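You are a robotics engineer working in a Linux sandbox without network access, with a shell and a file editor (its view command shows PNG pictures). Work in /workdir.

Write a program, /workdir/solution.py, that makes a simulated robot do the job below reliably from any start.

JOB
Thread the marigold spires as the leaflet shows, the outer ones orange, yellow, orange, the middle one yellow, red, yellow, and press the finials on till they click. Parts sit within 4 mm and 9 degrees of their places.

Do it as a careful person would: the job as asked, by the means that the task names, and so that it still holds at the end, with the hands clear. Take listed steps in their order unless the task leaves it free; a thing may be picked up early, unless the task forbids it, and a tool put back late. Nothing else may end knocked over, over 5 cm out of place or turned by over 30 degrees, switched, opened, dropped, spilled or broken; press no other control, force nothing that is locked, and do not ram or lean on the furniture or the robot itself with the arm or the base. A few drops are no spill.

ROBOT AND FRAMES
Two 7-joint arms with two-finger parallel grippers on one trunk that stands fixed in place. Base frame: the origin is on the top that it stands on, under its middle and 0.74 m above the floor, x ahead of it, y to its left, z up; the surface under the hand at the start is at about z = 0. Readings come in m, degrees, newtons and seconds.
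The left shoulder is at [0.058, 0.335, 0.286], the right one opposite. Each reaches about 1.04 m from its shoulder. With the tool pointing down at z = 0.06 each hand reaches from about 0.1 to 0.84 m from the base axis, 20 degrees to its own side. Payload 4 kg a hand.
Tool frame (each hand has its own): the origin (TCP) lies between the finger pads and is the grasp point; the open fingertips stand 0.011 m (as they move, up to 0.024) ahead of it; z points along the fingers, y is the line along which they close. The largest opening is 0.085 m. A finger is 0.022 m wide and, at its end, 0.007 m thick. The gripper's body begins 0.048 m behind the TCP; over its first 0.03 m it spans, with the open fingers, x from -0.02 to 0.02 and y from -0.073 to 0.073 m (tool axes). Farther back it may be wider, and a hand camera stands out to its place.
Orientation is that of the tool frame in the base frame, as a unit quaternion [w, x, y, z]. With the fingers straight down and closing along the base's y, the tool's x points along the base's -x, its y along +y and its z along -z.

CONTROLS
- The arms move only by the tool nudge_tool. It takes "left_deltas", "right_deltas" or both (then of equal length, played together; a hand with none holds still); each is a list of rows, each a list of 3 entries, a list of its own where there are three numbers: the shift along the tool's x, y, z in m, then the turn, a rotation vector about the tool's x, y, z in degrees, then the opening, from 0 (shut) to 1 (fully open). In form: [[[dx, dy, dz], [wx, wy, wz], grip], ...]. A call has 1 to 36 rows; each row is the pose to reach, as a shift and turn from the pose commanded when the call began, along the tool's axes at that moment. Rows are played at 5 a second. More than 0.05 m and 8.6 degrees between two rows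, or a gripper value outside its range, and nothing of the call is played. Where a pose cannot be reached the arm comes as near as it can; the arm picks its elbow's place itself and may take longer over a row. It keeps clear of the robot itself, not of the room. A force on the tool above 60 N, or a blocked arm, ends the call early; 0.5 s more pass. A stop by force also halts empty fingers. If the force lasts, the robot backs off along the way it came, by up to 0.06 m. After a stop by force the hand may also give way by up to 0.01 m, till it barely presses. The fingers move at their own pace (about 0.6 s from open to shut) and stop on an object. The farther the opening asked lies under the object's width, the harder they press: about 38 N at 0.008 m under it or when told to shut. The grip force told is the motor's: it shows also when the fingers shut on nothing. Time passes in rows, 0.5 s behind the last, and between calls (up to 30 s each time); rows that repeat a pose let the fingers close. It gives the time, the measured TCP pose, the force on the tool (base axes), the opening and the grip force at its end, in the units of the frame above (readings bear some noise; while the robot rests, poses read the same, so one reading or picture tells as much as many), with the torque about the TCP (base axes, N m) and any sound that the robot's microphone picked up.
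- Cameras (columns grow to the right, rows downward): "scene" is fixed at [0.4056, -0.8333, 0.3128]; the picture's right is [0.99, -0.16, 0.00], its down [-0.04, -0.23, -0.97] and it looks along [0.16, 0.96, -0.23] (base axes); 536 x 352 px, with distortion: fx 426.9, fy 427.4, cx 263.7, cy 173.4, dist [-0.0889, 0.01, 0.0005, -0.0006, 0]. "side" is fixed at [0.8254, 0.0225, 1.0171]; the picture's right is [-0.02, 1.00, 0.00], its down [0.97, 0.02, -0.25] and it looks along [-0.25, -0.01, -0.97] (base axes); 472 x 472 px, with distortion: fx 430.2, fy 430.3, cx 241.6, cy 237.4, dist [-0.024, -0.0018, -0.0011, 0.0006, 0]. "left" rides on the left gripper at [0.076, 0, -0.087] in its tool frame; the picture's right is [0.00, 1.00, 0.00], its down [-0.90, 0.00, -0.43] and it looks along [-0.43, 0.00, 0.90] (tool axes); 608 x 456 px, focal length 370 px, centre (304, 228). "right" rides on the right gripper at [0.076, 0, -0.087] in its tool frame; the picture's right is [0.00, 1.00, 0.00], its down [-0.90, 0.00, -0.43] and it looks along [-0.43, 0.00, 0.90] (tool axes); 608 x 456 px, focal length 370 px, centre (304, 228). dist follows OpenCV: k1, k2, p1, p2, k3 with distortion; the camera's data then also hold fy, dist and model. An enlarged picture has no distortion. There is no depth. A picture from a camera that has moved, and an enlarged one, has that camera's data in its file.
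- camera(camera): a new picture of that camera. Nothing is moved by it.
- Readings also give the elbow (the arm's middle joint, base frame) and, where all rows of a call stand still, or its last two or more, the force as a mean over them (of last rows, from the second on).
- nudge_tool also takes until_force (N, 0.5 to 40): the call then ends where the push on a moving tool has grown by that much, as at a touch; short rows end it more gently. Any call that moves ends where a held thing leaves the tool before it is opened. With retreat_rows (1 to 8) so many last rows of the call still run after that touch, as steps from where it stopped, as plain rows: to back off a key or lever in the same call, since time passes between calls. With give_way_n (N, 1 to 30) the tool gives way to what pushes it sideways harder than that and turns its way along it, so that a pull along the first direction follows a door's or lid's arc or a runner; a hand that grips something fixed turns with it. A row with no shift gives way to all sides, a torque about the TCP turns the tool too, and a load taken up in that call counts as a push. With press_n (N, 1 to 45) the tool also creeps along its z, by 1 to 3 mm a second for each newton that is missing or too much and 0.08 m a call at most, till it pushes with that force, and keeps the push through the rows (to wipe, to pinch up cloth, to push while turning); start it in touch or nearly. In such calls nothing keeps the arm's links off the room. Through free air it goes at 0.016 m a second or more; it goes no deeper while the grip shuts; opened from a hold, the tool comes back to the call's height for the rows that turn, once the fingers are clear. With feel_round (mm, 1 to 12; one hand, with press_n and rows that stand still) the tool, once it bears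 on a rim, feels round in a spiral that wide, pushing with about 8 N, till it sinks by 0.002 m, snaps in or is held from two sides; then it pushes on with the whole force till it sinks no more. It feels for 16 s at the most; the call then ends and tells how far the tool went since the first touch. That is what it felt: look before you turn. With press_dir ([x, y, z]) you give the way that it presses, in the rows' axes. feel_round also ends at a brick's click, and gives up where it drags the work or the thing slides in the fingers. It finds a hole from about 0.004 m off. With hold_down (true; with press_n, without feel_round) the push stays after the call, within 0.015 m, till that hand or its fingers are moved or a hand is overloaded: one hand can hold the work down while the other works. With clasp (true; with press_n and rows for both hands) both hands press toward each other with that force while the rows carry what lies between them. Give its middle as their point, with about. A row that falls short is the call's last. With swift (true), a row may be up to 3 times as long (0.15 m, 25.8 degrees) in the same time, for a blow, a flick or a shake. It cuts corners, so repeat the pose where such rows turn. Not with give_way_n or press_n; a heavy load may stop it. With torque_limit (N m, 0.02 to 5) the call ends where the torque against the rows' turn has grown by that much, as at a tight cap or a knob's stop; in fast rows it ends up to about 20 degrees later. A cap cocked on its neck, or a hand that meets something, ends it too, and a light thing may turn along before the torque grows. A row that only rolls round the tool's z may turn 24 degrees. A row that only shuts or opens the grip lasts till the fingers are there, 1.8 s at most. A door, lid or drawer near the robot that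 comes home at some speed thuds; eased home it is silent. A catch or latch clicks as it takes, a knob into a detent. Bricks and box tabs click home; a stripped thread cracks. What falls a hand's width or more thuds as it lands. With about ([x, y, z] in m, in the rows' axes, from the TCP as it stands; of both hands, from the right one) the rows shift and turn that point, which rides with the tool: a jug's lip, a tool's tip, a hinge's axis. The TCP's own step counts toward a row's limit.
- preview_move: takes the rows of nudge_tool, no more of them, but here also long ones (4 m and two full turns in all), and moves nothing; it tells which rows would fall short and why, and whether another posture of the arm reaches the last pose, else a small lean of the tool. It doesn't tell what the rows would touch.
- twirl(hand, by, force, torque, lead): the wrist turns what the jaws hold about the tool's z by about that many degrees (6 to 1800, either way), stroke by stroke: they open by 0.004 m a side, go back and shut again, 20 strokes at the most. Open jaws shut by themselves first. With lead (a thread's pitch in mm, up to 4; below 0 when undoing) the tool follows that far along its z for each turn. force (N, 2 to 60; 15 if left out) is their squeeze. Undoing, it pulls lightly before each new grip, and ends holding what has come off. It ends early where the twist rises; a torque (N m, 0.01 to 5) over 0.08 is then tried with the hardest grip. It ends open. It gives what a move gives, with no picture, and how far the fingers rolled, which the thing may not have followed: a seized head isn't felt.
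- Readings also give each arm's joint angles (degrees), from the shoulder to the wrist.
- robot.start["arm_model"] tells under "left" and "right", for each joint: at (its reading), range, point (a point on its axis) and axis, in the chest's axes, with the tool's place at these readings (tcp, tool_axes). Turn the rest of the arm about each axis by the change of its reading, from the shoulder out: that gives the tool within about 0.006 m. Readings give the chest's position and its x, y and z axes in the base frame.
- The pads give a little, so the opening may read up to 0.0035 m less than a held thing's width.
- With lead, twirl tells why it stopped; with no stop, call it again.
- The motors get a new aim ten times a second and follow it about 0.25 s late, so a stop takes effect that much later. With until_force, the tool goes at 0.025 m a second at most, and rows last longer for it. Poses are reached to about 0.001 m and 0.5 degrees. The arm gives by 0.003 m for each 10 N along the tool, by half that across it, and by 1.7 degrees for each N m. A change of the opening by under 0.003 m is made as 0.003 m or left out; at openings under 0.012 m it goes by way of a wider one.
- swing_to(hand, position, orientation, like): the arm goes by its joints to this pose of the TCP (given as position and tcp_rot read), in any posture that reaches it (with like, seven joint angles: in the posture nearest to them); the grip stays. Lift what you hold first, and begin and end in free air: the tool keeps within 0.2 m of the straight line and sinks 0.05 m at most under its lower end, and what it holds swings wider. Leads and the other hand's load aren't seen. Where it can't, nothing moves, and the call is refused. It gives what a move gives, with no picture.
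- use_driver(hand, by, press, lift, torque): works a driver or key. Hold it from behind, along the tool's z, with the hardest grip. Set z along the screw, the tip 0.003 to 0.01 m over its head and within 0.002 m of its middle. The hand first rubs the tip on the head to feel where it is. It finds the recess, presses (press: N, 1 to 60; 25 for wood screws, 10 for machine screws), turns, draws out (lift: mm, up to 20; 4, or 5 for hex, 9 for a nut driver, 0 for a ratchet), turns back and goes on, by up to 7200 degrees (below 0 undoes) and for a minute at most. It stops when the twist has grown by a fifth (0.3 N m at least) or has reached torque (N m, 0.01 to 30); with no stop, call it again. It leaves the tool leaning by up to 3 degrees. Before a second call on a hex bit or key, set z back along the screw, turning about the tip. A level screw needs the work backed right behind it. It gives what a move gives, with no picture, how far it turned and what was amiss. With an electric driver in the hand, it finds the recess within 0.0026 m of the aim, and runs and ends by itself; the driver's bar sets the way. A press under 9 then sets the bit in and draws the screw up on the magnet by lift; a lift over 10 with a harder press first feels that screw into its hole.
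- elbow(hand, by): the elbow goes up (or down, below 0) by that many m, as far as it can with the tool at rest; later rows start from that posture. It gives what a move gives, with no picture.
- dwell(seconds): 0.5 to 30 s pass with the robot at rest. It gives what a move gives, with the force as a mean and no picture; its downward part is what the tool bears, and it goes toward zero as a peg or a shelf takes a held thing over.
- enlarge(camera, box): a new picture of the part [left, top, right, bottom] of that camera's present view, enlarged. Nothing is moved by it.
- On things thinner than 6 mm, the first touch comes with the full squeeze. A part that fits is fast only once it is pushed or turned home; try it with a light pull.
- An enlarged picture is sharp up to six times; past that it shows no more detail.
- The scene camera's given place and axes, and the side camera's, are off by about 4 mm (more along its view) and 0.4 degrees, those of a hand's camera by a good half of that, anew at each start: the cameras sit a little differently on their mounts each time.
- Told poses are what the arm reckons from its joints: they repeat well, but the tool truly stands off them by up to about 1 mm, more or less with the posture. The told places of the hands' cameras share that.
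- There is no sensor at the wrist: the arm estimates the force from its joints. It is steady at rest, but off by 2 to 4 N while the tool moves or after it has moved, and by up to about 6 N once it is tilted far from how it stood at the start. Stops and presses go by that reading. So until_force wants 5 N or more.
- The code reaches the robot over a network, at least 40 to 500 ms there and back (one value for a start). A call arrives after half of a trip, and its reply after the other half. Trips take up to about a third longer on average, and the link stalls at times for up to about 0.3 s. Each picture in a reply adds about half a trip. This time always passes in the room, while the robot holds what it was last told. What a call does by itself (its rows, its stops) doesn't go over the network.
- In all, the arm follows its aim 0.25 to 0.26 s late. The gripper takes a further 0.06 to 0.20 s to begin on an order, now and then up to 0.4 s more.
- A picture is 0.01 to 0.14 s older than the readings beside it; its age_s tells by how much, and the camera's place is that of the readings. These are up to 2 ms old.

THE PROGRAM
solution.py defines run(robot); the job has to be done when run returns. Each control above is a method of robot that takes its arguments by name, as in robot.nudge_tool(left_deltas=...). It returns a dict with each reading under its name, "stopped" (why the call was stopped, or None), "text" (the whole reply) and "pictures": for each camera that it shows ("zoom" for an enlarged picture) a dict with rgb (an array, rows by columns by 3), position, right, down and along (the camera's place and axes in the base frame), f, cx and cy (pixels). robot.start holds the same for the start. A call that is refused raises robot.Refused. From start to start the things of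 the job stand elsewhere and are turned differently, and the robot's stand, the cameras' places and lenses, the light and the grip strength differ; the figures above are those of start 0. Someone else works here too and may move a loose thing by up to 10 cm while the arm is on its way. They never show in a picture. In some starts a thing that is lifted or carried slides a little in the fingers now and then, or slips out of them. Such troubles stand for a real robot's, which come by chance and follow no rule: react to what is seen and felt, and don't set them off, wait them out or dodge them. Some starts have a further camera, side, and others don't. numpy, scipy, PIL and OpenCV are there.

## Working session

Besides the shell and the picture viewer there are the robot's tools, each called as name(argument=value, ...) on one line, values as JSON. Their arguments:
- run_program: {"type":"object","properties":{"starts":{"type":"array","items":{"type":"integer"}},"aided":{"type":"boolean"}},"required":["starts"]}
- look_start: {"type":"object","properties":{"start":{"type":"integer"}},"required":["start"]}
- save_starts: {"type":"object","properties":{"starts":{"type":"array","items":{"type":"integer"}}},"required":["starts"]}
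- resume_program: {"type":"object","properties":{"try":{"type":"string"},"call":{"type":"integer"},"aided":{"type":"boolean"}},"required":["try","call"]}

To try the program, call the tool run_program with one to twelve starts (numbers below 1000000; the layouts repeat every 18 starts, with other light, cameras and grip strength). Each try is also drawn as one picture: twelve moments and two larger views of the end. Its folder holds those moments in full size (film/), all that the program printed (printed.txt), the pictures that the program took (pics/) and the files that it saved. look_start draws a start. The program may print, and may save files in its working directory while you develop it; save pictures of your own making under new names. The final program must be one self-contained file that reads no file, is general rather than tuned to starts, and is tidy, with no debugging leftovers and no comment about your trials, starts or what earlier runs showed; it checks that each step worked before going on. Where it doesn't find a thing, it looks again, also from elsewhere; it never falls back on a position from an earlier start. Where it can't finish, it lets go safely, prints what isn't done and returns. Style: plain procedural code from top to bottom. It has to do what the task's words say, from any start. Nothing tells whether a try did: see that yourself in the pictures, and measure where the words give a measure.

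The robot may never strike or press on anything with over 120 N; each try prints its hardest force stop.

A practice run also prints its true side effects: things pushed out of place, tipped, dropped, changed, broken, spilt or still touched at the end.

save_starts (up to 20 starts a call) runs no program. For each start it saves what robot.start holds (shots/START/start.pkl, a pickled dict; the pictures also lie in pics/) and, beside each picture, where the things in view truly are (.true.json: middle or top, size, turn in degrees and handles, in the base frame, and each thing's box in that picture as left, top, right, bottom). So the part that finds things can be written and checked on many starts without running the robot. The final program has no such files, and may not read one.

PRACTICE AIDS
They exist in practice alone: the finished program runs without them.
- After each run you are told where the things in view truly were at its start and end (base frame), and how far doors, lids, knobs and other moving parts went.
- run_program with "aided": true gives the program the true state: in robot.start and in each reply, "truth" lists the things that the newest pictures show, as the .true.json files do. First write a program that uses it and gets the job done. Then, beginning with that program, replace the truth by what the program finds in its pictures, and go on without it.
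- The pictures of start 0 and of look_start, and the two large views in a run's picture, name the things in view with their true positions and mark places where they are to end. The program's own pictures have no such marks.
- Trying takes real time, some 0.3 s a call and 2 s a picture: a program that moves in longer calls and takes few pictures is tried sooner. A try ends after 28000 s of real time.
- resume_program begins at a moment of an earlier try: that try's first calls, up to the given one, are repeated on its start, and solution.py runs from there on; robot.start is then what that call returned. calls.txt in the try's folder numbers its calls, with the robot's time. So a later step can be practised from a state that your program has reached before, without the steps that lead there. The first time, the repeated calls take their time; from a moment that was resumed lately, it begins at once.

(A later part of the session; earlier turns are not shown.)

```bash
cd /workdir; ls; ls dev; wc -l dev/p*.py; cat dev/build.sh
```

```text
__pycache__
dev
pics
runs
shots
solution.py
start0
build.sh
cal.py
col.py
data.py
e50.py
e51.py
ed.py
ev.sh
jobs.pkl
kin.py
leaf.png
lib.py
m1.png
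m2.png
m3.png
mkjobs.py
mont.py
old3
old4
p0_head.py
p1_fit.py
p2_bench.py
p3_plan.py
p4_move.py
p5_look.py
p6_job.py
picat.py
probe5.py
probelib.py
rep.py
rodnew.py
rodpics.pkl
rodset.pkl
rodset.py
t1.py
t10.py
t11.py
t12.py
t13.py
t14.py
t15.py
t16.py
t17.py
t18.py
t19.py
t2.py
t20.py
t21.py
t3.py
t4.py
t5.py
t6.py
t7.py
t8.py
t9.py
truth.py
x_drop.py
  148 dev/p0_head.py
  261 dev/p1_fit.py
  149 dev/p2_bench.py
  283 dev/p3_plan.py
  177 dev/p4_move.py
  192 dev/p5_look.py
  251 dev/p6_job.py
    9 dev/picat.py
  106 dev/probe5.py
   41 dev/probelib.py
 1617 total
#!/bin/bash
# build.sh [final|survey|dev]
cd /workdir
if [ "$1" = final ]; then cat dev/p[0-9]_*.py | grep -v '# dev$' | python3 -c "
import sys,re
print(re.sub(r'\n{4,}','\n\n\n',sys.stdin.read()).rstrip())" > ${2:-solution.py}
else (cat dev/p[0-9]_*.py; echo "STAGE = '$1'"; [ "$1" = test ] && cat dev/x_$2.py; true) > solution.py; fi
O=solution.py; [ "$1" = final ] && O=${2:-solution.py}; python3 -m py_compile $O && wc -l $O
```

```bash
cd /workdir; cat dev/p0_head.py dev/p1*.py dev/p2*.py
```

```text
"""Thread three marigold spires as the leaflet shows and press their finials on.

The hand cameras survey the bench. Each part is then measured from close by, picked up,
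measured again in the fingers, and lowered over its rod, which is sighted from two sides
just before. Lengths are in metres and angles in degrees. A tool pose is
(position, rotation matrix); a part's pose is its foot, the lower mouth of its bore, and
its axis, the direction from there to its top.
"""
import itertools
from types import SimpleNamespace

import cv2
import numpy as np
from scipy.spatial.transform import Rotation

UP = np.array([0.0, 0.0, 1.0])
HANDS = ("left", "right")

# The leaflet's steps, rod by rod.
LAYERS = (("leaf", "leaf", "leaf"),
          ("orange", "yellow", "orange"),
          ("yellow", "red", "yellow"),
          ("orange", "yellow", "orange"),
          ("finial", "finial", "finial"))

# The kit. An outline lists (radius, height) along the edges that show in a picture: of a finial its side,
# of the others the rings of the hub's top, whose petals cover the ring girth. The pads take a part at the
# height grip_at, with the fingertips up to bite beyond it. slants are the angles between the fingers and the
# part's axis with which it can go onto a rod. rests gives the height of its middle for each tilt in which it
# may be laid down, the handiest first.
MAT = np.array([0.24, 0.24, 0.008])
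PLINTH = np.array([0.25, 0.085, 0.028])
LEAFLET = np.array([0.42, 0.297])
LEAFLET_LEAN = 30.0
ROD_PITCH = 0.085
ROD_TIP = 0.150
ROD_RADIUS, ROD_POINT, ROD_END_RADIUS = 0.002, 0.003, 0.0008
SPIRE_TOP = 0.184
UNDERSIDE = np.array([[10.8, 0], [4.8, 0]]) / 1000
MARIGOLD = dict(
    height=0.032, radius=0.0225, paint="green", outline=np.array([[5.47, 32], [2.82, 32]]) / 1000,
    girth=(0.0195, 0.016), grip_at=0.016, bite=0.011, least_bite=0.004, open=0.75, shut=0.43,
    slants=(0, 12, -12, 24, -24), rests={0: 0.016, 43: 0.0195, 90: 0.0215, 135: 0.0195})
LEAF = dict(
    height=0.016, radius=0.0275, paint="green", outline=np.array([[11.02, 16], [2.89, 16]]) / 1000,
    girth=(0.018, 0.006), grip_at=0.006, bite=0.004, least_bite=0.0, open=0.86, shut=0.56,
    slants=(0, 12, -12, 24, -24), rests={0: 0.008, 15: 0.014, 30: 0.02, 45: 0.024, 60: 0.026, 72: 0.027, 84: 0.028})
FINIAL = dict(
    height=0.042, radius=0.011, paint="brass",
    outline=np.array([[9.4, 0], [9.4, 12.05], [5.9, 15], [10.87, 22], [10.45, 26.75], [3.9, 35], [1.45, 42]]) / 1000,
    grip_at=0.0235, bite=0.009, least_bite=0.004, open=0.42, shut=0.1,
    slants=(48, 60, 36, 72, 84), rests={87: 0.012, 110: 0.0175, 0: 0.021})
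SHAPES = dict(orange=MARIGOLD, yellow=MARIGOLD, red=MARIGOLD, leaf=LEAF, finial=FINIAL)

# The robot.
SIDES = dict(left=np.array([1, 1, 1]), right=np.array([1, -1, 1]))
SHOULDER = np.array([0.06, 0.335, 0.286])
UPPER_ARM, FOREARM, WRIST_TO_TCP = 0.4208, 0.3144, 0.3095
FULL_OPENING = 0.085
CLEAR_OF_FINGERS = (np.arange(456)[:, None] < 280) | (np.abs(np.arange(608) - 304) < 94)

# The left hand's places (x, y, z, lean) for the survey; the right hand mirrors them. The first is its rest.
SURVEY = ((0.40, 0.46, 0.40, 0), (0.36, 0.22, 0.39, -5), (0.49, 0.13, 0.40, 0), (0.53, 0.36, 0.40, 0),
          (0.62, 0.13, 0.39, -25), (0.66, 0.27, 0.37, -45), (0.62, 0.42, 0.39, -25))
CELL = 0.0025


class Stuck(Exception):
    """The job cannot go on."""


def log(*words):  # dev
    with open("log.txt", "a") as file:  # dev
        print(*[np.round(w, 4).tolist() if isinstance(w, (float, np.ndarray, np.floating)) else w for w in words], file=file)  # dev


# ---------------------------------------------------------------- geometry

def unit(v):
    return v / np.maximum(np.linalg.norm(v, axis=-1, keepdims=True), 1e-12)


def dot(a, b):
    return np.sum(a * b, axis=-1)


def angle(a, b):
    return np.degrees(np.arccos(np.clip(dot(unit(a), unit(b)), -1, 1)))


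def turn(axis, degrees):
    return Rotation.from_rotvec(np.multiply.outer(np.radians(degrees), unit(axis))).as_matrix()


def euler(axes, degrees):
    return Rotation.from_euler(axes, degrees, degrees=True).as_matrix()


def turn_between(first, second):
    """The angle between orientations."""
    return np.degrees(Rotation.from_matrix(np.swapaxes(first, -1, -2) @ second).magnitude())


def align(a, b):
    """The smallest rotation that takes direction a to direction b."""
    return turn(np.cross(a, b) + 1e-9 * across(a)[0], angle(a, b))


def heading(degrees, from_up=90.0):
    """The direction of that azimuth which stands from_up degrees off the vertical."""
    return turn(UP, degrees) @ turn(np.array([0.0, 1, 0]), from_up) @ UP


def azimuth(direction):
    return np.degrees(np.arctan2(direction[1], direction[0]))


def across(axis):
    """Two unit vectors square to the axis and to each other."""
    first = unit(np.cross(axis, np.eye(3)[np.argmin(np.abs(axis))]))
    return first, np.cross(axis, first)


def pointing_down(yaw, lean=0.0):
    """Tool axes with the fingers down, the camera facing yaw, and the camera's side lowered by lean."""
    return turn(UP, yaw) @ turn(np.array([0.0, -1, 0]), lean) @ np.diag([-1.0, 1, -1])


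def middle(part):
    return part["foot"] + part["axis"] * SHAPES[part["kind"]]["height"] / 2


def in_tool(part, pose):
    return dict(part, foot=(part["foot"] - pose[0]) @ pose[1], axis=part["axis"] @ pose[1])


def in_base(part, pose):
    return dict(part, foot=pose[0] + pose[1] @ part["foot"], axis=pose[1] @ part["axis"])


def shifted(pose, shift):
    return pose[0] + shift, pose[1]


def box(centre, axes, size):
    return dict(centre=centre, axes=axes, half=np.asarray(size) / 2)


# ---------------------------------------------------------------- fitting shapes to pictures

def project(pic, points):
    rays = points - pic["position"]
    depth = np.maximum(rays @ pic["along"], 1e-4)
    return np.stack([pic["cx"] + pic["f"] * (rays @ pic["right"]) / depth,
                     pic["cy"] + pic["f"] * (rays @ pic["down"]) / depth], axis=-1)


def sight_lines(pic, pixels):
    pixels = np.asarray(pixels, float)
    return unit(pic["along"] + (pixels[..., :1] - pic["cx"]) / pic["f"] * pic["right"]
                + (pixels[..., 1:] - pic["cy"]) / pic["f"] * pic["down"])


def on_level(pic, pixels, z):
    """Where the pixels' lines of sight meet the height z."""
    rays = sight_lines(pic, pixels)
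    return pic["position"] + rays * (z - pic["position"][2]) / np.minimum(rays[..., 2:], -1e-3)


def pixel_size(pic, point):
    return (point - pic["position"]) @ pic["along"] / pic["f"]


def sample(image, pixels):
    """The image at a 2-d grid of pixels; zero outside it."""
    return cv2.remap(image, pixels.astype(np.float32), None, cv2.INTER_LINEAR)


def paints(pic):
    """Masks of the kit's colours."""
    hue, sat, value = cv2.split(cv2.cvtColor(cv2.GaussianBlur(pic["image"], (0, 0), 0.7) / 255,
                                             cv2.COLOR_RGB2HSV))
    hue = (hue + 60) % 360 - 60
    vivid = (sat > 0.8) & (value > 0.15)
    glaring = (sat < 0.4) & (value < 0.85)
    green = (hue > 58 - 7 * glaring) & (hue < 170) & (sat > 0.15) & (value > 0.09)
    return dict(green=green, leaf=green,
                red=vivid & (hue > -20) & (hue < 10),
                orange=vivid & (hue >= 10) & (hue < 33),
                yellow=vivid & (hue >= 33) & (hue < 58),
                brass=(hue > 24) & (hue < 55) & (sat > 0.69) & (value > 0.06))


def contrast(pic, paint):
    """Two channels: how much each pixel has of the paint (gleams and shade aside), and its brightness."""
    red, green, blue = cv2.split(cv2.GaussianBlur(pic["image"], (0, 0), 0.9))
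    if paint == "brass":
        tint = 300 * (red - blue) / (red + 4)
    else:
        tint = 300 * np.clip((green - red) / (green + red + 8), -0.15, 0.1)
    return np.dstack([tint, 9 * np.sqrt(red + green + 10)])


def edges_of(outline, foot, axis, eye):
    """The visible edges of a turned shape, rims and flanks: points, tangents and outward directions."""
    first, second = across(axis)
    edges = []
    runs = unit(np.diff(outline, axis=0))
    runs = np.concatenate([[[1, 0]], runs, [[-1, 0]]])
    for (radius, height), before, after in zip(outline, runs, runs[1:]):
        if angle(before, after) > 20:
            around = np.linspace(0, 2 * np.pi, int(12 + 4000 * radius), endpoint=False)[:, None]
            spokes = np.cos(around) * first + np.sin(around) * second
            outward = (before + after)[1] * spokes - (before + after)[0] * axis
            edges.append((foot + height * axis + radius * spokes, np.cross(axis, spokes), unit(outward)))
    eye_height = (eye - foot) @ axis
    toward = eye - foot - eye_height * axis
    for (r0, h0), (r1, h1) in zip(outline, outline[1:]):
        cosine = (r0 + (r1 - r0) / (h1 - h0) * (eye_height - h0)) / np.linalg.norm(toward)
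        if abs(cosine) < 0.98:
            share = np.linspace(0.1, 0.9, int(4 + 900 * np.hypot(r1 - r0, h1 - h0)))[:, None]
            for side in (-1, 1):
                spoke = cosine * unit(toward) + side * np.sqrt(1 - cosine ** 2) * np.cross(axis, unit(toward))
                flank = (h1 - h0) * axis + (r1 - r0) * spoke
                edges.append((foot + h0 * axis + r0 * spoke + share * flank,
                              np.tile(unit(flank), (len(share), 1)), np.tile(spoke, (len(share), 1))))
    points, tangents, outward = (np.concatenate(column) for column in zip(*edges))
    reach = np.geomspace(0.0004, 0.04, 14)
    way = points[:, None] - foot + np.concatenate([reach, -reach])[:, None] * unit(eye - points)[:, None]
    heights = way @ axis
    radii = np.linalg.norm(way - heights[..., None] * axis, axis=-1)
    clear = radii > np.interp(heights, outline[:, 1], outline[:, 0], 0, 0) - 0.00005
    seen = clear[:, :len(reach)].all(axis=1)
    return points[seen], tangents[seen], (outward * clear.all(axis=1)[:, None])[seen]


def rings_of(outline, foot, axis):
    """Points and tangents of the circles (radius, height) round the axis."""
    first, second = across(axis)
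    around = np.linspace(0, 2 * np.pi, 36, endpoint=False)[:, None]
    spokes = np.cos(around) * first + np.sin(around) * second
    points = np.concatenate([foot + height * axis + radius * spokes for radius, height in outline])
    return points, np.tile(np.cross(axis, spokes), (len(outline), 1))


def shown_outline(pic, kind, foot, axis):
    """The outline that a part turns to the camera."""
    from_below = kind != "finial" and angle(pic["position"] - foot, axis) > 90
    return UNDERSIDE if from_below else SHAPES[kind]["outline"]


def petal_share(pic, masks, kind, foot, axis, shifts=np.zeros((1, 1, 2))):
    """For each shift over the picture: how much of the part's girth shows its colours."""
    if kind == "finial":
        return 0
    pixels = project(pic, rings_of([SHAPES[kind]["girth"]], foot, axis)[0])
    return sample((masks["green"] | masks[kind]).astype(np.float32), pixels + shifts).mean(axis=1)


def face_of(outline, foot, axis, eye):
    """Points that must show the shape's own colour."""
    if np.ptp(outline[:, 1]) == 0:
        return rings_of(outline, foot, axis)[0].reshape(2, -1, 3).mean(axis=0)
    heights = np.linspace(outline[0, 1], outline[-1, 1], 14)[1:-1, None]
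    side = unit(np.cross(axis, eye - foot)) * np.interp(heights, outline[:, 1], outline[:, 0])
    return np.concatenate([foot + heights * axis + share * side for share in (-0.65, 0, 0.65)])


def edge_pixels(pic, outline, foot, axis):
    """Edge points, their pixels and their normals; on the silhouette, which is flagged, these point out."""
    if np.ptp(outline[:, 1]) == 0:
        points, tangents = rings_of(outline, foot, axis)
        outward = np.zeros_like(points)
    else:
        points, tangents, outward = edges_of(outline, foot, axis, pic["position"])
    pixels = project(pic, points)
    normals = unit(project(pic, points + 1e-4 * tangents) - pixels)[:, ::-1] * [1, -1]
    facing = ((project(pic, points + 1e-4 * outward) - pixels) * normals).sum(axis=1)
    return points, pixels, normals * np.where(facing < 0, -1, 1)[:, None], outward.any(axis=1)


def edge_strength(slopes, outer):
    """From the two channels' slopes along the normals: a silhouette must lose its paint outward."""
    tint, bright = slopes[..., 0], slopes[..., 1]
    return np.where(outer, np.maximum(0.2 * np.abs(bright) - tint, 0), np.hypot(tint, bright))


def rough_fits(pic, masks, kind, guesses, reach):
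    """Slides each guessed pose over the picture; gives the poses that match, best first."""
    shape = SHAPES[kind]
    size = pixel_size(pic, guesses[0][0] + guesses[0][1] * shape["height"] / 2)
    stride = max(1.3, 0.0005 / size)
    smooth = cv2.GaussianBlur(contrast(pic, shape["paint"]), (0, 0), 0.9 * stride)
    dx, dy = (cv2.Sobel(smooth, cv2.CV_32F, *order) * stride / 8 for order in ((1, 0), (0, 1)))
    paint = cv2.GaussianBlur(masks[shape["paint"]].astype(np.float32), (0, 0), stride)
    steps = np.arange(-reach / size, reach / size + 1, 1.5 * stride)
    shifts = np.stack(np.meshgrid(steps, steps), axis=-1).reshape(-1, 1, 2)
    found = []
    for foot, axis in guesses:
        outline = shown_outline(pic, kind, foot, axis)
        _, pixels, normals, outer = edge_pixels(pic, outline, foot, axis)
        pixels, normals, outer = (column[outer | ~outer.any()][::2] for column in (pixels, normals, outer))
        strength = edge_strength(sample(dx, pixels + shifts) * normals[:, :1]
                                 + sample(dy, pixels + shifts) * normals[:, 1:], outer)
        face = project(pic, face_of(outline, foot, axis, pic["position"]))
        score = (strength / (strength + 8)).mean(axis=1) + 0.3 * sample(paint, face + shifts).mean(axis=1)
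        score += 0.4 * petal_share(pic, masks, kind, foot, axis, shifts)
        du, dv = shifts[score.argmax(), 0] * size
        found.append((score.max(), foot + du * pic["right"] + dv * pic["down"], axis))
    return [pose[1:] for pose in sorted(found, key=lambda pose: -pose[0])]


def edge_offsets(image, pixels, normals, outer, span):
    """For each edge point: how far off the picture's edge lies, and whether there is one."""
    step = max(0.5, span / 12)
    offsets = np.arange(-np.ceil(span / step) - 2, np.ceil(span / step) + 3) * step
    strips = sample(image, pixels[:, None] + offsets[:, None] * normals[:, None])
    slope = edge_strength((strips[:, 2:] - strips[:, :-2]) / (2 * step), outer[:, None])
    before, here, after = slope[:, :-2], slope[:, 1:-1], slope[:, 2:]
    peaks = (here >= before) & (here > after) & (here > 1.5)
    merit = peaks * here * np.exp(-(offsets[2:-2] / span) ** 2)
    best = np.arange(len(pixels)), merit.argmax(axis=1)
    bend = np.minimum(before[best] - 2 * here[best] + after[best], -1e-6)
    offset = offsets[2:-2][best[1]] + step * (before[best] - after[best]) / (2 * bend)
    inside = (pixels > span + 3).all(axis=1) & (pixels < np.array(image.shape[1::-1]) - span - 4).all(axis=1)
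    return offset, peaks[best] & inside


def fine_fit(pic, kind, foot, axis, tilt_free):
    """Pulls a pose onto the picture's edges. Gives foot, axis and the share of edges that agree."""
    outline, image = shown_outline(pic, kind, foot, axis), contrast(pic, SHAPES[kind]["paint"])
    if kind != "finial" and abs(unit(pic["position"] - foot) @ axis) > 0.97:
        tilt_free /= 4  # seen squarely, a ring hardly shows its tilt
    lever = outline[:, 1].mean()
    start, start_axis = foot + lever * axis, axis
    centre = start
    size = pixel_size(pic, centre)
    prior = np.array([1 / 0.01] * 3 + [1 / np.radians(tilt_free)] * 3) * 0.7
    for share in (1.0, 0.8, 0.6, 0.4, 0.3, 0.2, 0.15, 0.15):
        span = max(share * min(0.0025, 0.25 * outline[:, 0].max() + 0.0005) / size, 2.0 + share)
        points, pixels, normals, outer = edge_pixels(pic, outline, centre - lever * axis, axis)
        offset, found = edge_offsets(image, pixels, normals, outer, span)
        if share > 0.5 and outer.any():
            found &= outer
        moves = [np.eye(3)[i] for i in range(3)] + [np.cross(np.eye(3)[i], points - centre) for i in range(3)]
        gains = np.stack([((project(pic, points + 1e-5 * move) - pixels) * normals).sum(axis=1) / 1e-5
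                          for move in moves], axis=1)
        drift = np.concatenate([centre - start, np.cross(start_axis, axis)])
        change = np.zeros(6)
        for width in (1.0, 0.5, 0.3, 0.2):
            weight = found / (1 + ((offset - gains @ change) / (width * span)) ** 2) / max(1, span / 5) ** 2
            change = np.linalg.solve(gains.T @ (gains * weight[:, None]) + np.diag(prior ** 2),
                                     gains.T @ (offset * weight) - prior ** 2 * drift)
        centre, axis = centre + change[:3], Rotation.from_rotvec(change[3:]).apply(axis)
    agree = found & (np.abs(offset - gains @ change) < max(1.0, 0.0002 / size))
    return centre - lever * axis, axis, agree.mean()


def fit_part(pic, kind, guesses, reach, tilt_free):
    """The part's pose in the picture, within reach of one of the guesses; None if it isn't there.

    A ring tilted the other way about the line of sight looks the same: the petals tell which it is,
    and the first guess settles near ties.
    """
    masks = paints(pic)
    fits = [fine_fit(pic, kind, foot, axis, tilt_free)
            for foot, axis in rough_fits(pic, masks, kind, guesses, reach)[:7]]
    foot, axis, agree = max(fits, key=lambda fit: fit[2] + petal_share(pic, masks, kind, *fit[:2])
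                            - 0.003 * min(angle(fit[1], guesses[0][1]), 45))
    face = project(pic, face_of(shown_outline(pic, kind, foot, axis), foot, axis, pic["position"]))
    painted = sample(masks[SHAPES[kind]["paint"]].astype(np.float32), face[None]).mean()
    log("   fit", foot, axis, "petals %.2f" % np.mean(petal_share(pic, masks, kind, foot, axis)), "agree %.2f painted %.2f" % (agree, painted))  # dev
    return dict(foot=foot, axis=axis) if agree > 0.6 and painted > 0.3 else None


def rod_in(pic, tip, bare):
    """Where the picture shows a rod's tip, on the upright plane through its noted place; None if it doesn't.

    On that plane the rod is a straight bar. Its colour finds it, and its edges, which gleams don't hide, place it.
    """
    grain, eye = 0.0001, pic["position"] - tip
    side, steep = unit(np.cross(UP, eye)), np.clip(eye[2] / np.hypot(*eye[:2]), 0.1, 4)
    heights, offsets = np.arange(-0.05, 0.03, grain), np.arange(-0.02, 0.02, grain)
    view = sample(cv2.GaussianBlur(pic["image"], (0, 0), 0.9),
                  project(pic, tip + heights[:, None, None] * UP + offsets[:, None] * side))
    green, blue = cv2.split(view[..., 1:] / (view[..., :1] + 2))
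    brassy = 1 / (1 + (10 * green - 5.5 - 5.5 * np.minimum(blue, 0.2)) ** 2 + np.maximum(5 * blue - 0.6, 0) ** 2)
    dx, dy = (np.linalg.norm(cv2.Sobel(np.sqrt(view), cv2.CV_32F, *order), axis=2) for order in ((1, 0), (0, 1)))
    edges = 1 - 1.5 / (1.5 + np.maximum(dx - dy * max(steep, 1), 0))

    u, h = np.meshgrid(np.arange(-40, 41) * grain, np.arange(-bare, 0.003 + 0.001 * steep, grain))
    shaft, levels = h < -ROD_POINT, np.linspace(-ROD_POINT, 0, 16)[:, None, None]
    radii = np.interp(levels, [-ROD_POINT, 0], [ROD_RADIUS, ROD_END_RADIUS])
    body = (np.hypot(u, (h - levels) / steep) <= radii).any(axis=0) | shaft & (np.abs(u) <= ROD_RADIUS)
    around = cv2.dilate(body.astype(np.uint8), np.ones((int(10 + 10 * steep), 25))) > body

    def mean(field, mask):
        return cv2.filter2D(field, -1, mask / mask.sum(), anchor=(40, int(bare / grain)), borderType=0)

    bar = mean(brassy, body) - np.maximum(mean(brassy, around & (u < 0)), mean(brassy, around & (u > 0))) / 2
    point = mean(brassy, body & (h > -0.005)) - mean(brassy, around & (np.abs(u) < ROD_RADIUS))
    flanks = np.prod([mean(edges, shaft & (np.abs(u - way * ROD_RADIUS) < 1.5 * grain)) for way in (-1, 1)], axis=0)
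    score = (bar + point / 2 + 1.5 * np.sqrt(np.abs(flanks))) * (np.abs(heights) < 0.004 + 0.015 * steep)[:, None]
    row, column = np.unravel_index(score.argmax(), score.shape)
    column = (cv2.GaussianBlur(flanks, (0, 0), 1)[row] * (np.abs(offsets - offsets[column]) < 0.0008)).argmax()
    log("   fit", tip + heights[row] * UP + offsets[column] * side, "rod agree %.2f steep %.1f" % (score.max(), steep))  # dev
    return tip + heights[row] * UP + offsets[column] * side if score.max() > 1.25 else None


# ---------------------------------------------------------------- reading the bench from several pictures

def colour_gains(pics):
    """Channel gains that give the bench's wood its usual colour."""
    pixels = np.concatenate([pic["rgb"][:280:4, ::4].reshape(-1, 3) for pic in pics]).astype(np.float32)
    hue, sat, value = cv2.cvtColor(pixels[None] / 255, cv2.COLOR_RGB2HSV)[0].T
    wood = pixels[(hue > 22) & (hue < 50) & (sat > 0.38) & (sat < 0.75) & (value > 0.5) & (value < 0.98)]
    if len(wood) < 500:
        return np.ones(3)
    return np.array([1, 0.78, 0.48]) / np.median(wood / wood[:, :1], axis=0)


def map_cells(z):
    """The cells of a square map of the bench at one height."""
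    steps = np.arange(-0.7, 0.7, CELL)
    x, y = np.meshgrid(0.5 + steps, steps)
    return np.dstack([x, y, np.full_like(x, z)])


def top_view(pics, z, trait):
    """How dark, reddish or pale (0 to 1) the map's cells are at one height, and which of them were seen."""
    cells, total = map_cells(z), 0
    for pic in pics:
        red, green, blue = cv2.split(pic["image"] + 1)
        field = dict(dark=(0.9 - green / np.percentile(green[:280], 70)) / 0.3,
                     reddish=(0.76 - green / red) / 0.12, pale=(blue / red - 0.53) / 0.17)[trait]
        layers = np.dstack([np.clip(field, 0, 1), np.ones_like(field)]) * CLEAR_OF_FINGERS[..., None]
        total = total + sample(layers.astype(np.float32), project(pic, cells))
    return total[..., 0] / (total[..., 1] + 0.05), total[..., 1] > 0.5


def best_rectangle(field, size, yaws):
    """The rectangle of that size whose sides stand out most on the map: its contrast, middle and yaw."""
    cells, strip, found = map_cells(0), 6, []
    length, width = np.round(np.divide(size[:2], 2 * CELL)).astype(int)
    for yaw in yaws:
        spin = cv2.getRotationMatrix2D((len(field) / 2, len(field) / 2), float(yaw), 1)
        turned = cv2.warpAffine(field, spin, field.shape)
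        sides = []
        for axis, half, window in ((1, length, (strip, 2 * width)), (0, width, (2 * length, strip))):
            mean = cv2.blur(turned, window)
            step = np.roll(mean, strip // 2, axis) - np.roll(mean, -strip // 2, axis)
            sides += [-np.roll(step, half, axis), np.roll(step, -half, axis)]
        score = np.min(sides, axis=0) + np.mean(sides, axis=0)
        _, best, _, pixel = cv2.minMaxLoc(score)
        column, row = cv2.invertAffineTransform(spin) @ [*pixel, 1] - 0.5 * turn(UP, yaw)[:2, :2].sum(axis=1)
        found.append((best, cells[0, 0] + CELL * np.array([column, row, 0]), yaw))
    return max(found, key=lambda rectangle: rectangle[0])


def spot_plinth(pics):
    contrast, centre, yaw = best_rectangle(top_view(pics, PLINTH[2], "reddish")[0], PLINTH, range(0, 180, 2))
    log('plinth %.2f'%contrast,centre,yaw)  # dev
    return box(centre + UP * PLINTH[2] / 2, turn(UP, yaw), PLINTH) if contrast > 0.5 else None


def spot_mats(pics):
    field, mats = top_view(pics, MAT[2], "dark")[0], []
    for _ in range(2):
        contrast, centre, yaw = best_rectangle(field, MAT, range(0, 90, 2))
        log('mat %.2f'%contrast,centre,yaw)  # dev
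        if contrast > 0.5:
            mats.append(box(centre + UP * MAT[2] / 2, turn(UP, yaw), MAT))
        field[np.linalg.norm(map_cells(0) - centre, axis=2) < 0.17] = 0
    return mats


def spot_leaflet(pics, plinth):
    """The pale leaflet that leans facing the plinth, as a box that takes in the struts behind it."""
    heights = (0.003, 0.035, 0.08, 0.13)
    maps = {z: np.dstack(top_view(pics, z, "pale")).astype(np.float32) for z in heights}
    maps = {z: cv2.blur(layers, (3, 3)) for z, layers in maps.items()}
    corner, half, back = map_cells(0)[0, 0], LEAFLET[0] / 2, np.tan(np.radians(LEAFLET_LEAN))
    edges = [[(x, 0.012, x, -0.012, heights[0]) for x in np.linspace(0.02 - half, half - 0.02, 12)]]
    edges += [[(side * (half - 0.012), z * back, side * (half + 0.012), z * back, z) for z in heights[1:]]
              for side in (-1, 1)]
    offsets = np.dstack(np.meshgrid(np.arange(-0.3, 0.3, 0.005), np.arange(0.08, 0.45, 0.005), 0))
    found = []
    for yaw in range(0, 360, 2):
        axes = turn(UP, yaw)
        feet = plinth["centre"] * [1, 1, 0] + offsets @ axes.T
        contrasts = []
        for edge in edges:
            total = seen = 0
            for x_in, y_in, x_out, y_out, z in edge:
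                inner, outer = (sample(maps[z], (feet + axes @ [x, y, 0] - corner)[..., :2] / CELL)
                                for x, y in ((x_in, y_in), (x_out, y_out)))
                both = inner[..., 1] * outer[..., 1] > 0.99
                total, seen = total + both * (inner[..., 0] - outer[..., 0]), seen + both
            contrasts.append((total + 0.2 * (len(edge) - seen)) / len(edge))
        score = np.min(contrasts, axis=0) + contrasts[0] + np.mean(contrasts[1:], axis=0)
        best = np.unravel_index(score.argmax(), score.shape)
        found.append((score[best], feet[best], yaw))
    score, foot, yaw = max(found, key=lambda leaflet: leaflet[0])
    log('leaflet %.2f/%.2f'%(score,max(f[0] for f in found if abs((f[2]-yaw+180)%360-180)>20)),foot,yaw)  # dev
    if score < 1.3:
        return None
    axes = turn(UP, yaw) @ turn(np.array([-1.0, 0, 0]), LEAFLET_LEAN)
    size = np.array([LEAFLET[0], 0.2, LEAFLET[1]])
    return box(foot + axes @ (size * [0, 0.5, 0.5]), axes, size)


def disc(radius):
    steps = np.arange(-16, 17) * CELL
    return (np.hypot(*np.meshgrid(steps, steps)) <= radius).astype(np.uint8)


def patches_of(masks, pixels, kind):
    """Where on the map one picture shows a kind's colour; a green hub within a marigold counts too."""
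    own, green = (sample(masks[paint].astype(np.float32), pixels)
                  for paint in ("brass" if kind == "finial" else kind, "green"))
    hubs = green * cv2.morphologyEx(own, cv2.MORPH_CLOSE, disc(0.015)) * (SHAPES[kind] is MARIGOLD)
    return cv2.morphologyEx(np.maximum(own, hubs), cv2.MORPH_CLOSE, disc(0.005))


def spot_parts(pics, leaflet, rods):
    """Loose parts: patches of a part's colour and size that the pictures show at the same place."""
    cells, normal, views = map_cells(0.02), leaflet["axes"][:, 1], []
    for pic in pics:
        rays = cells - pic["position"]
        share = ((leaflet["centre"] - pic["position"]) @ normal - leaflet["half"][1]) / (rays @ normal + 1e-9)
        hits = (pic["position"] + share[..., None] * rays - leaflet["centre"]) @ leaflet["axes"]
        hidden = (np.abs(hits) < leaflet["half"] + 0.01).all(axis=2) & (share > 0) & (share < 1.05)
        clear, pixels = CLEAR_OF_FINGERS.astype(np.float32), project(pic, cells)
        for rod in rods:
            for z in np.arange(PLINTH[2] + 0.008, stack_top(rod), 0.016):
                point = rod["tip"] * [1, 1, 0] + z * UP
                centre = np.clip(project(pic, point), -2000, 2000).astype(int).tolist()
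                cv2.circle(clear, centre, int(0.028 / max(pixel_size(pic, point), 0.0002)), 0, -1)
        views.append((paints(pic), pixels, sample(clear, pixels) * ~hidden))
    sightings = np.maximum(sum(seen for _, _, seen in views), 2)
    spots = []
    for kind in ("orange", "yellow", "red", "leaf", "finial"):
        patches = sum(patches_of(masks, pixels, kind) * seen for masks, pixels, seen in views) / sightings
        core, ring = disc(max(0.8 * SHAPES[kind]["radius"], 0.0125)), disc(0.04) - disc(0.031)
        score = cv2.GaussianBlur(cv2.filter2D(patches, -1, core / core.sum() - ring / ring.sum()), (0, 0), 1.5)
        peaks = (score > 0.5) & (score == cv2.dilate(score, disc(0.03)))
        for cell, value in zip(cells[peaks], score[peaks]):
            spots.append(dict(kind=kind, foot=cell * [1, 1, 0] + MAT[2] * UP, axis=UP, score=value))
    # Brass and yellow silk pass for each other; silk that fills a marigold's width comes first.
    parts = []
    for spot in sorted(spots, key=lambda spot: -spot["score"] if spot["kind"] != "finial" else -0.63):
        from_rods = min(np.linalg.norm((spot["foot"] - rod["tip"])[:2]) for rod in rods)
        if from_rods > 0.032 and all(np.linalg.norm(spot["foot"] - part["foot"]) > 0.026 for part in parts):
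            # The plinth's shade can pass for brass, so a spot there is tried last.
            parts.append(dict(spot, score=spot["score"] - 1.5 * (from_rods < 0.055)))
    return parts
```

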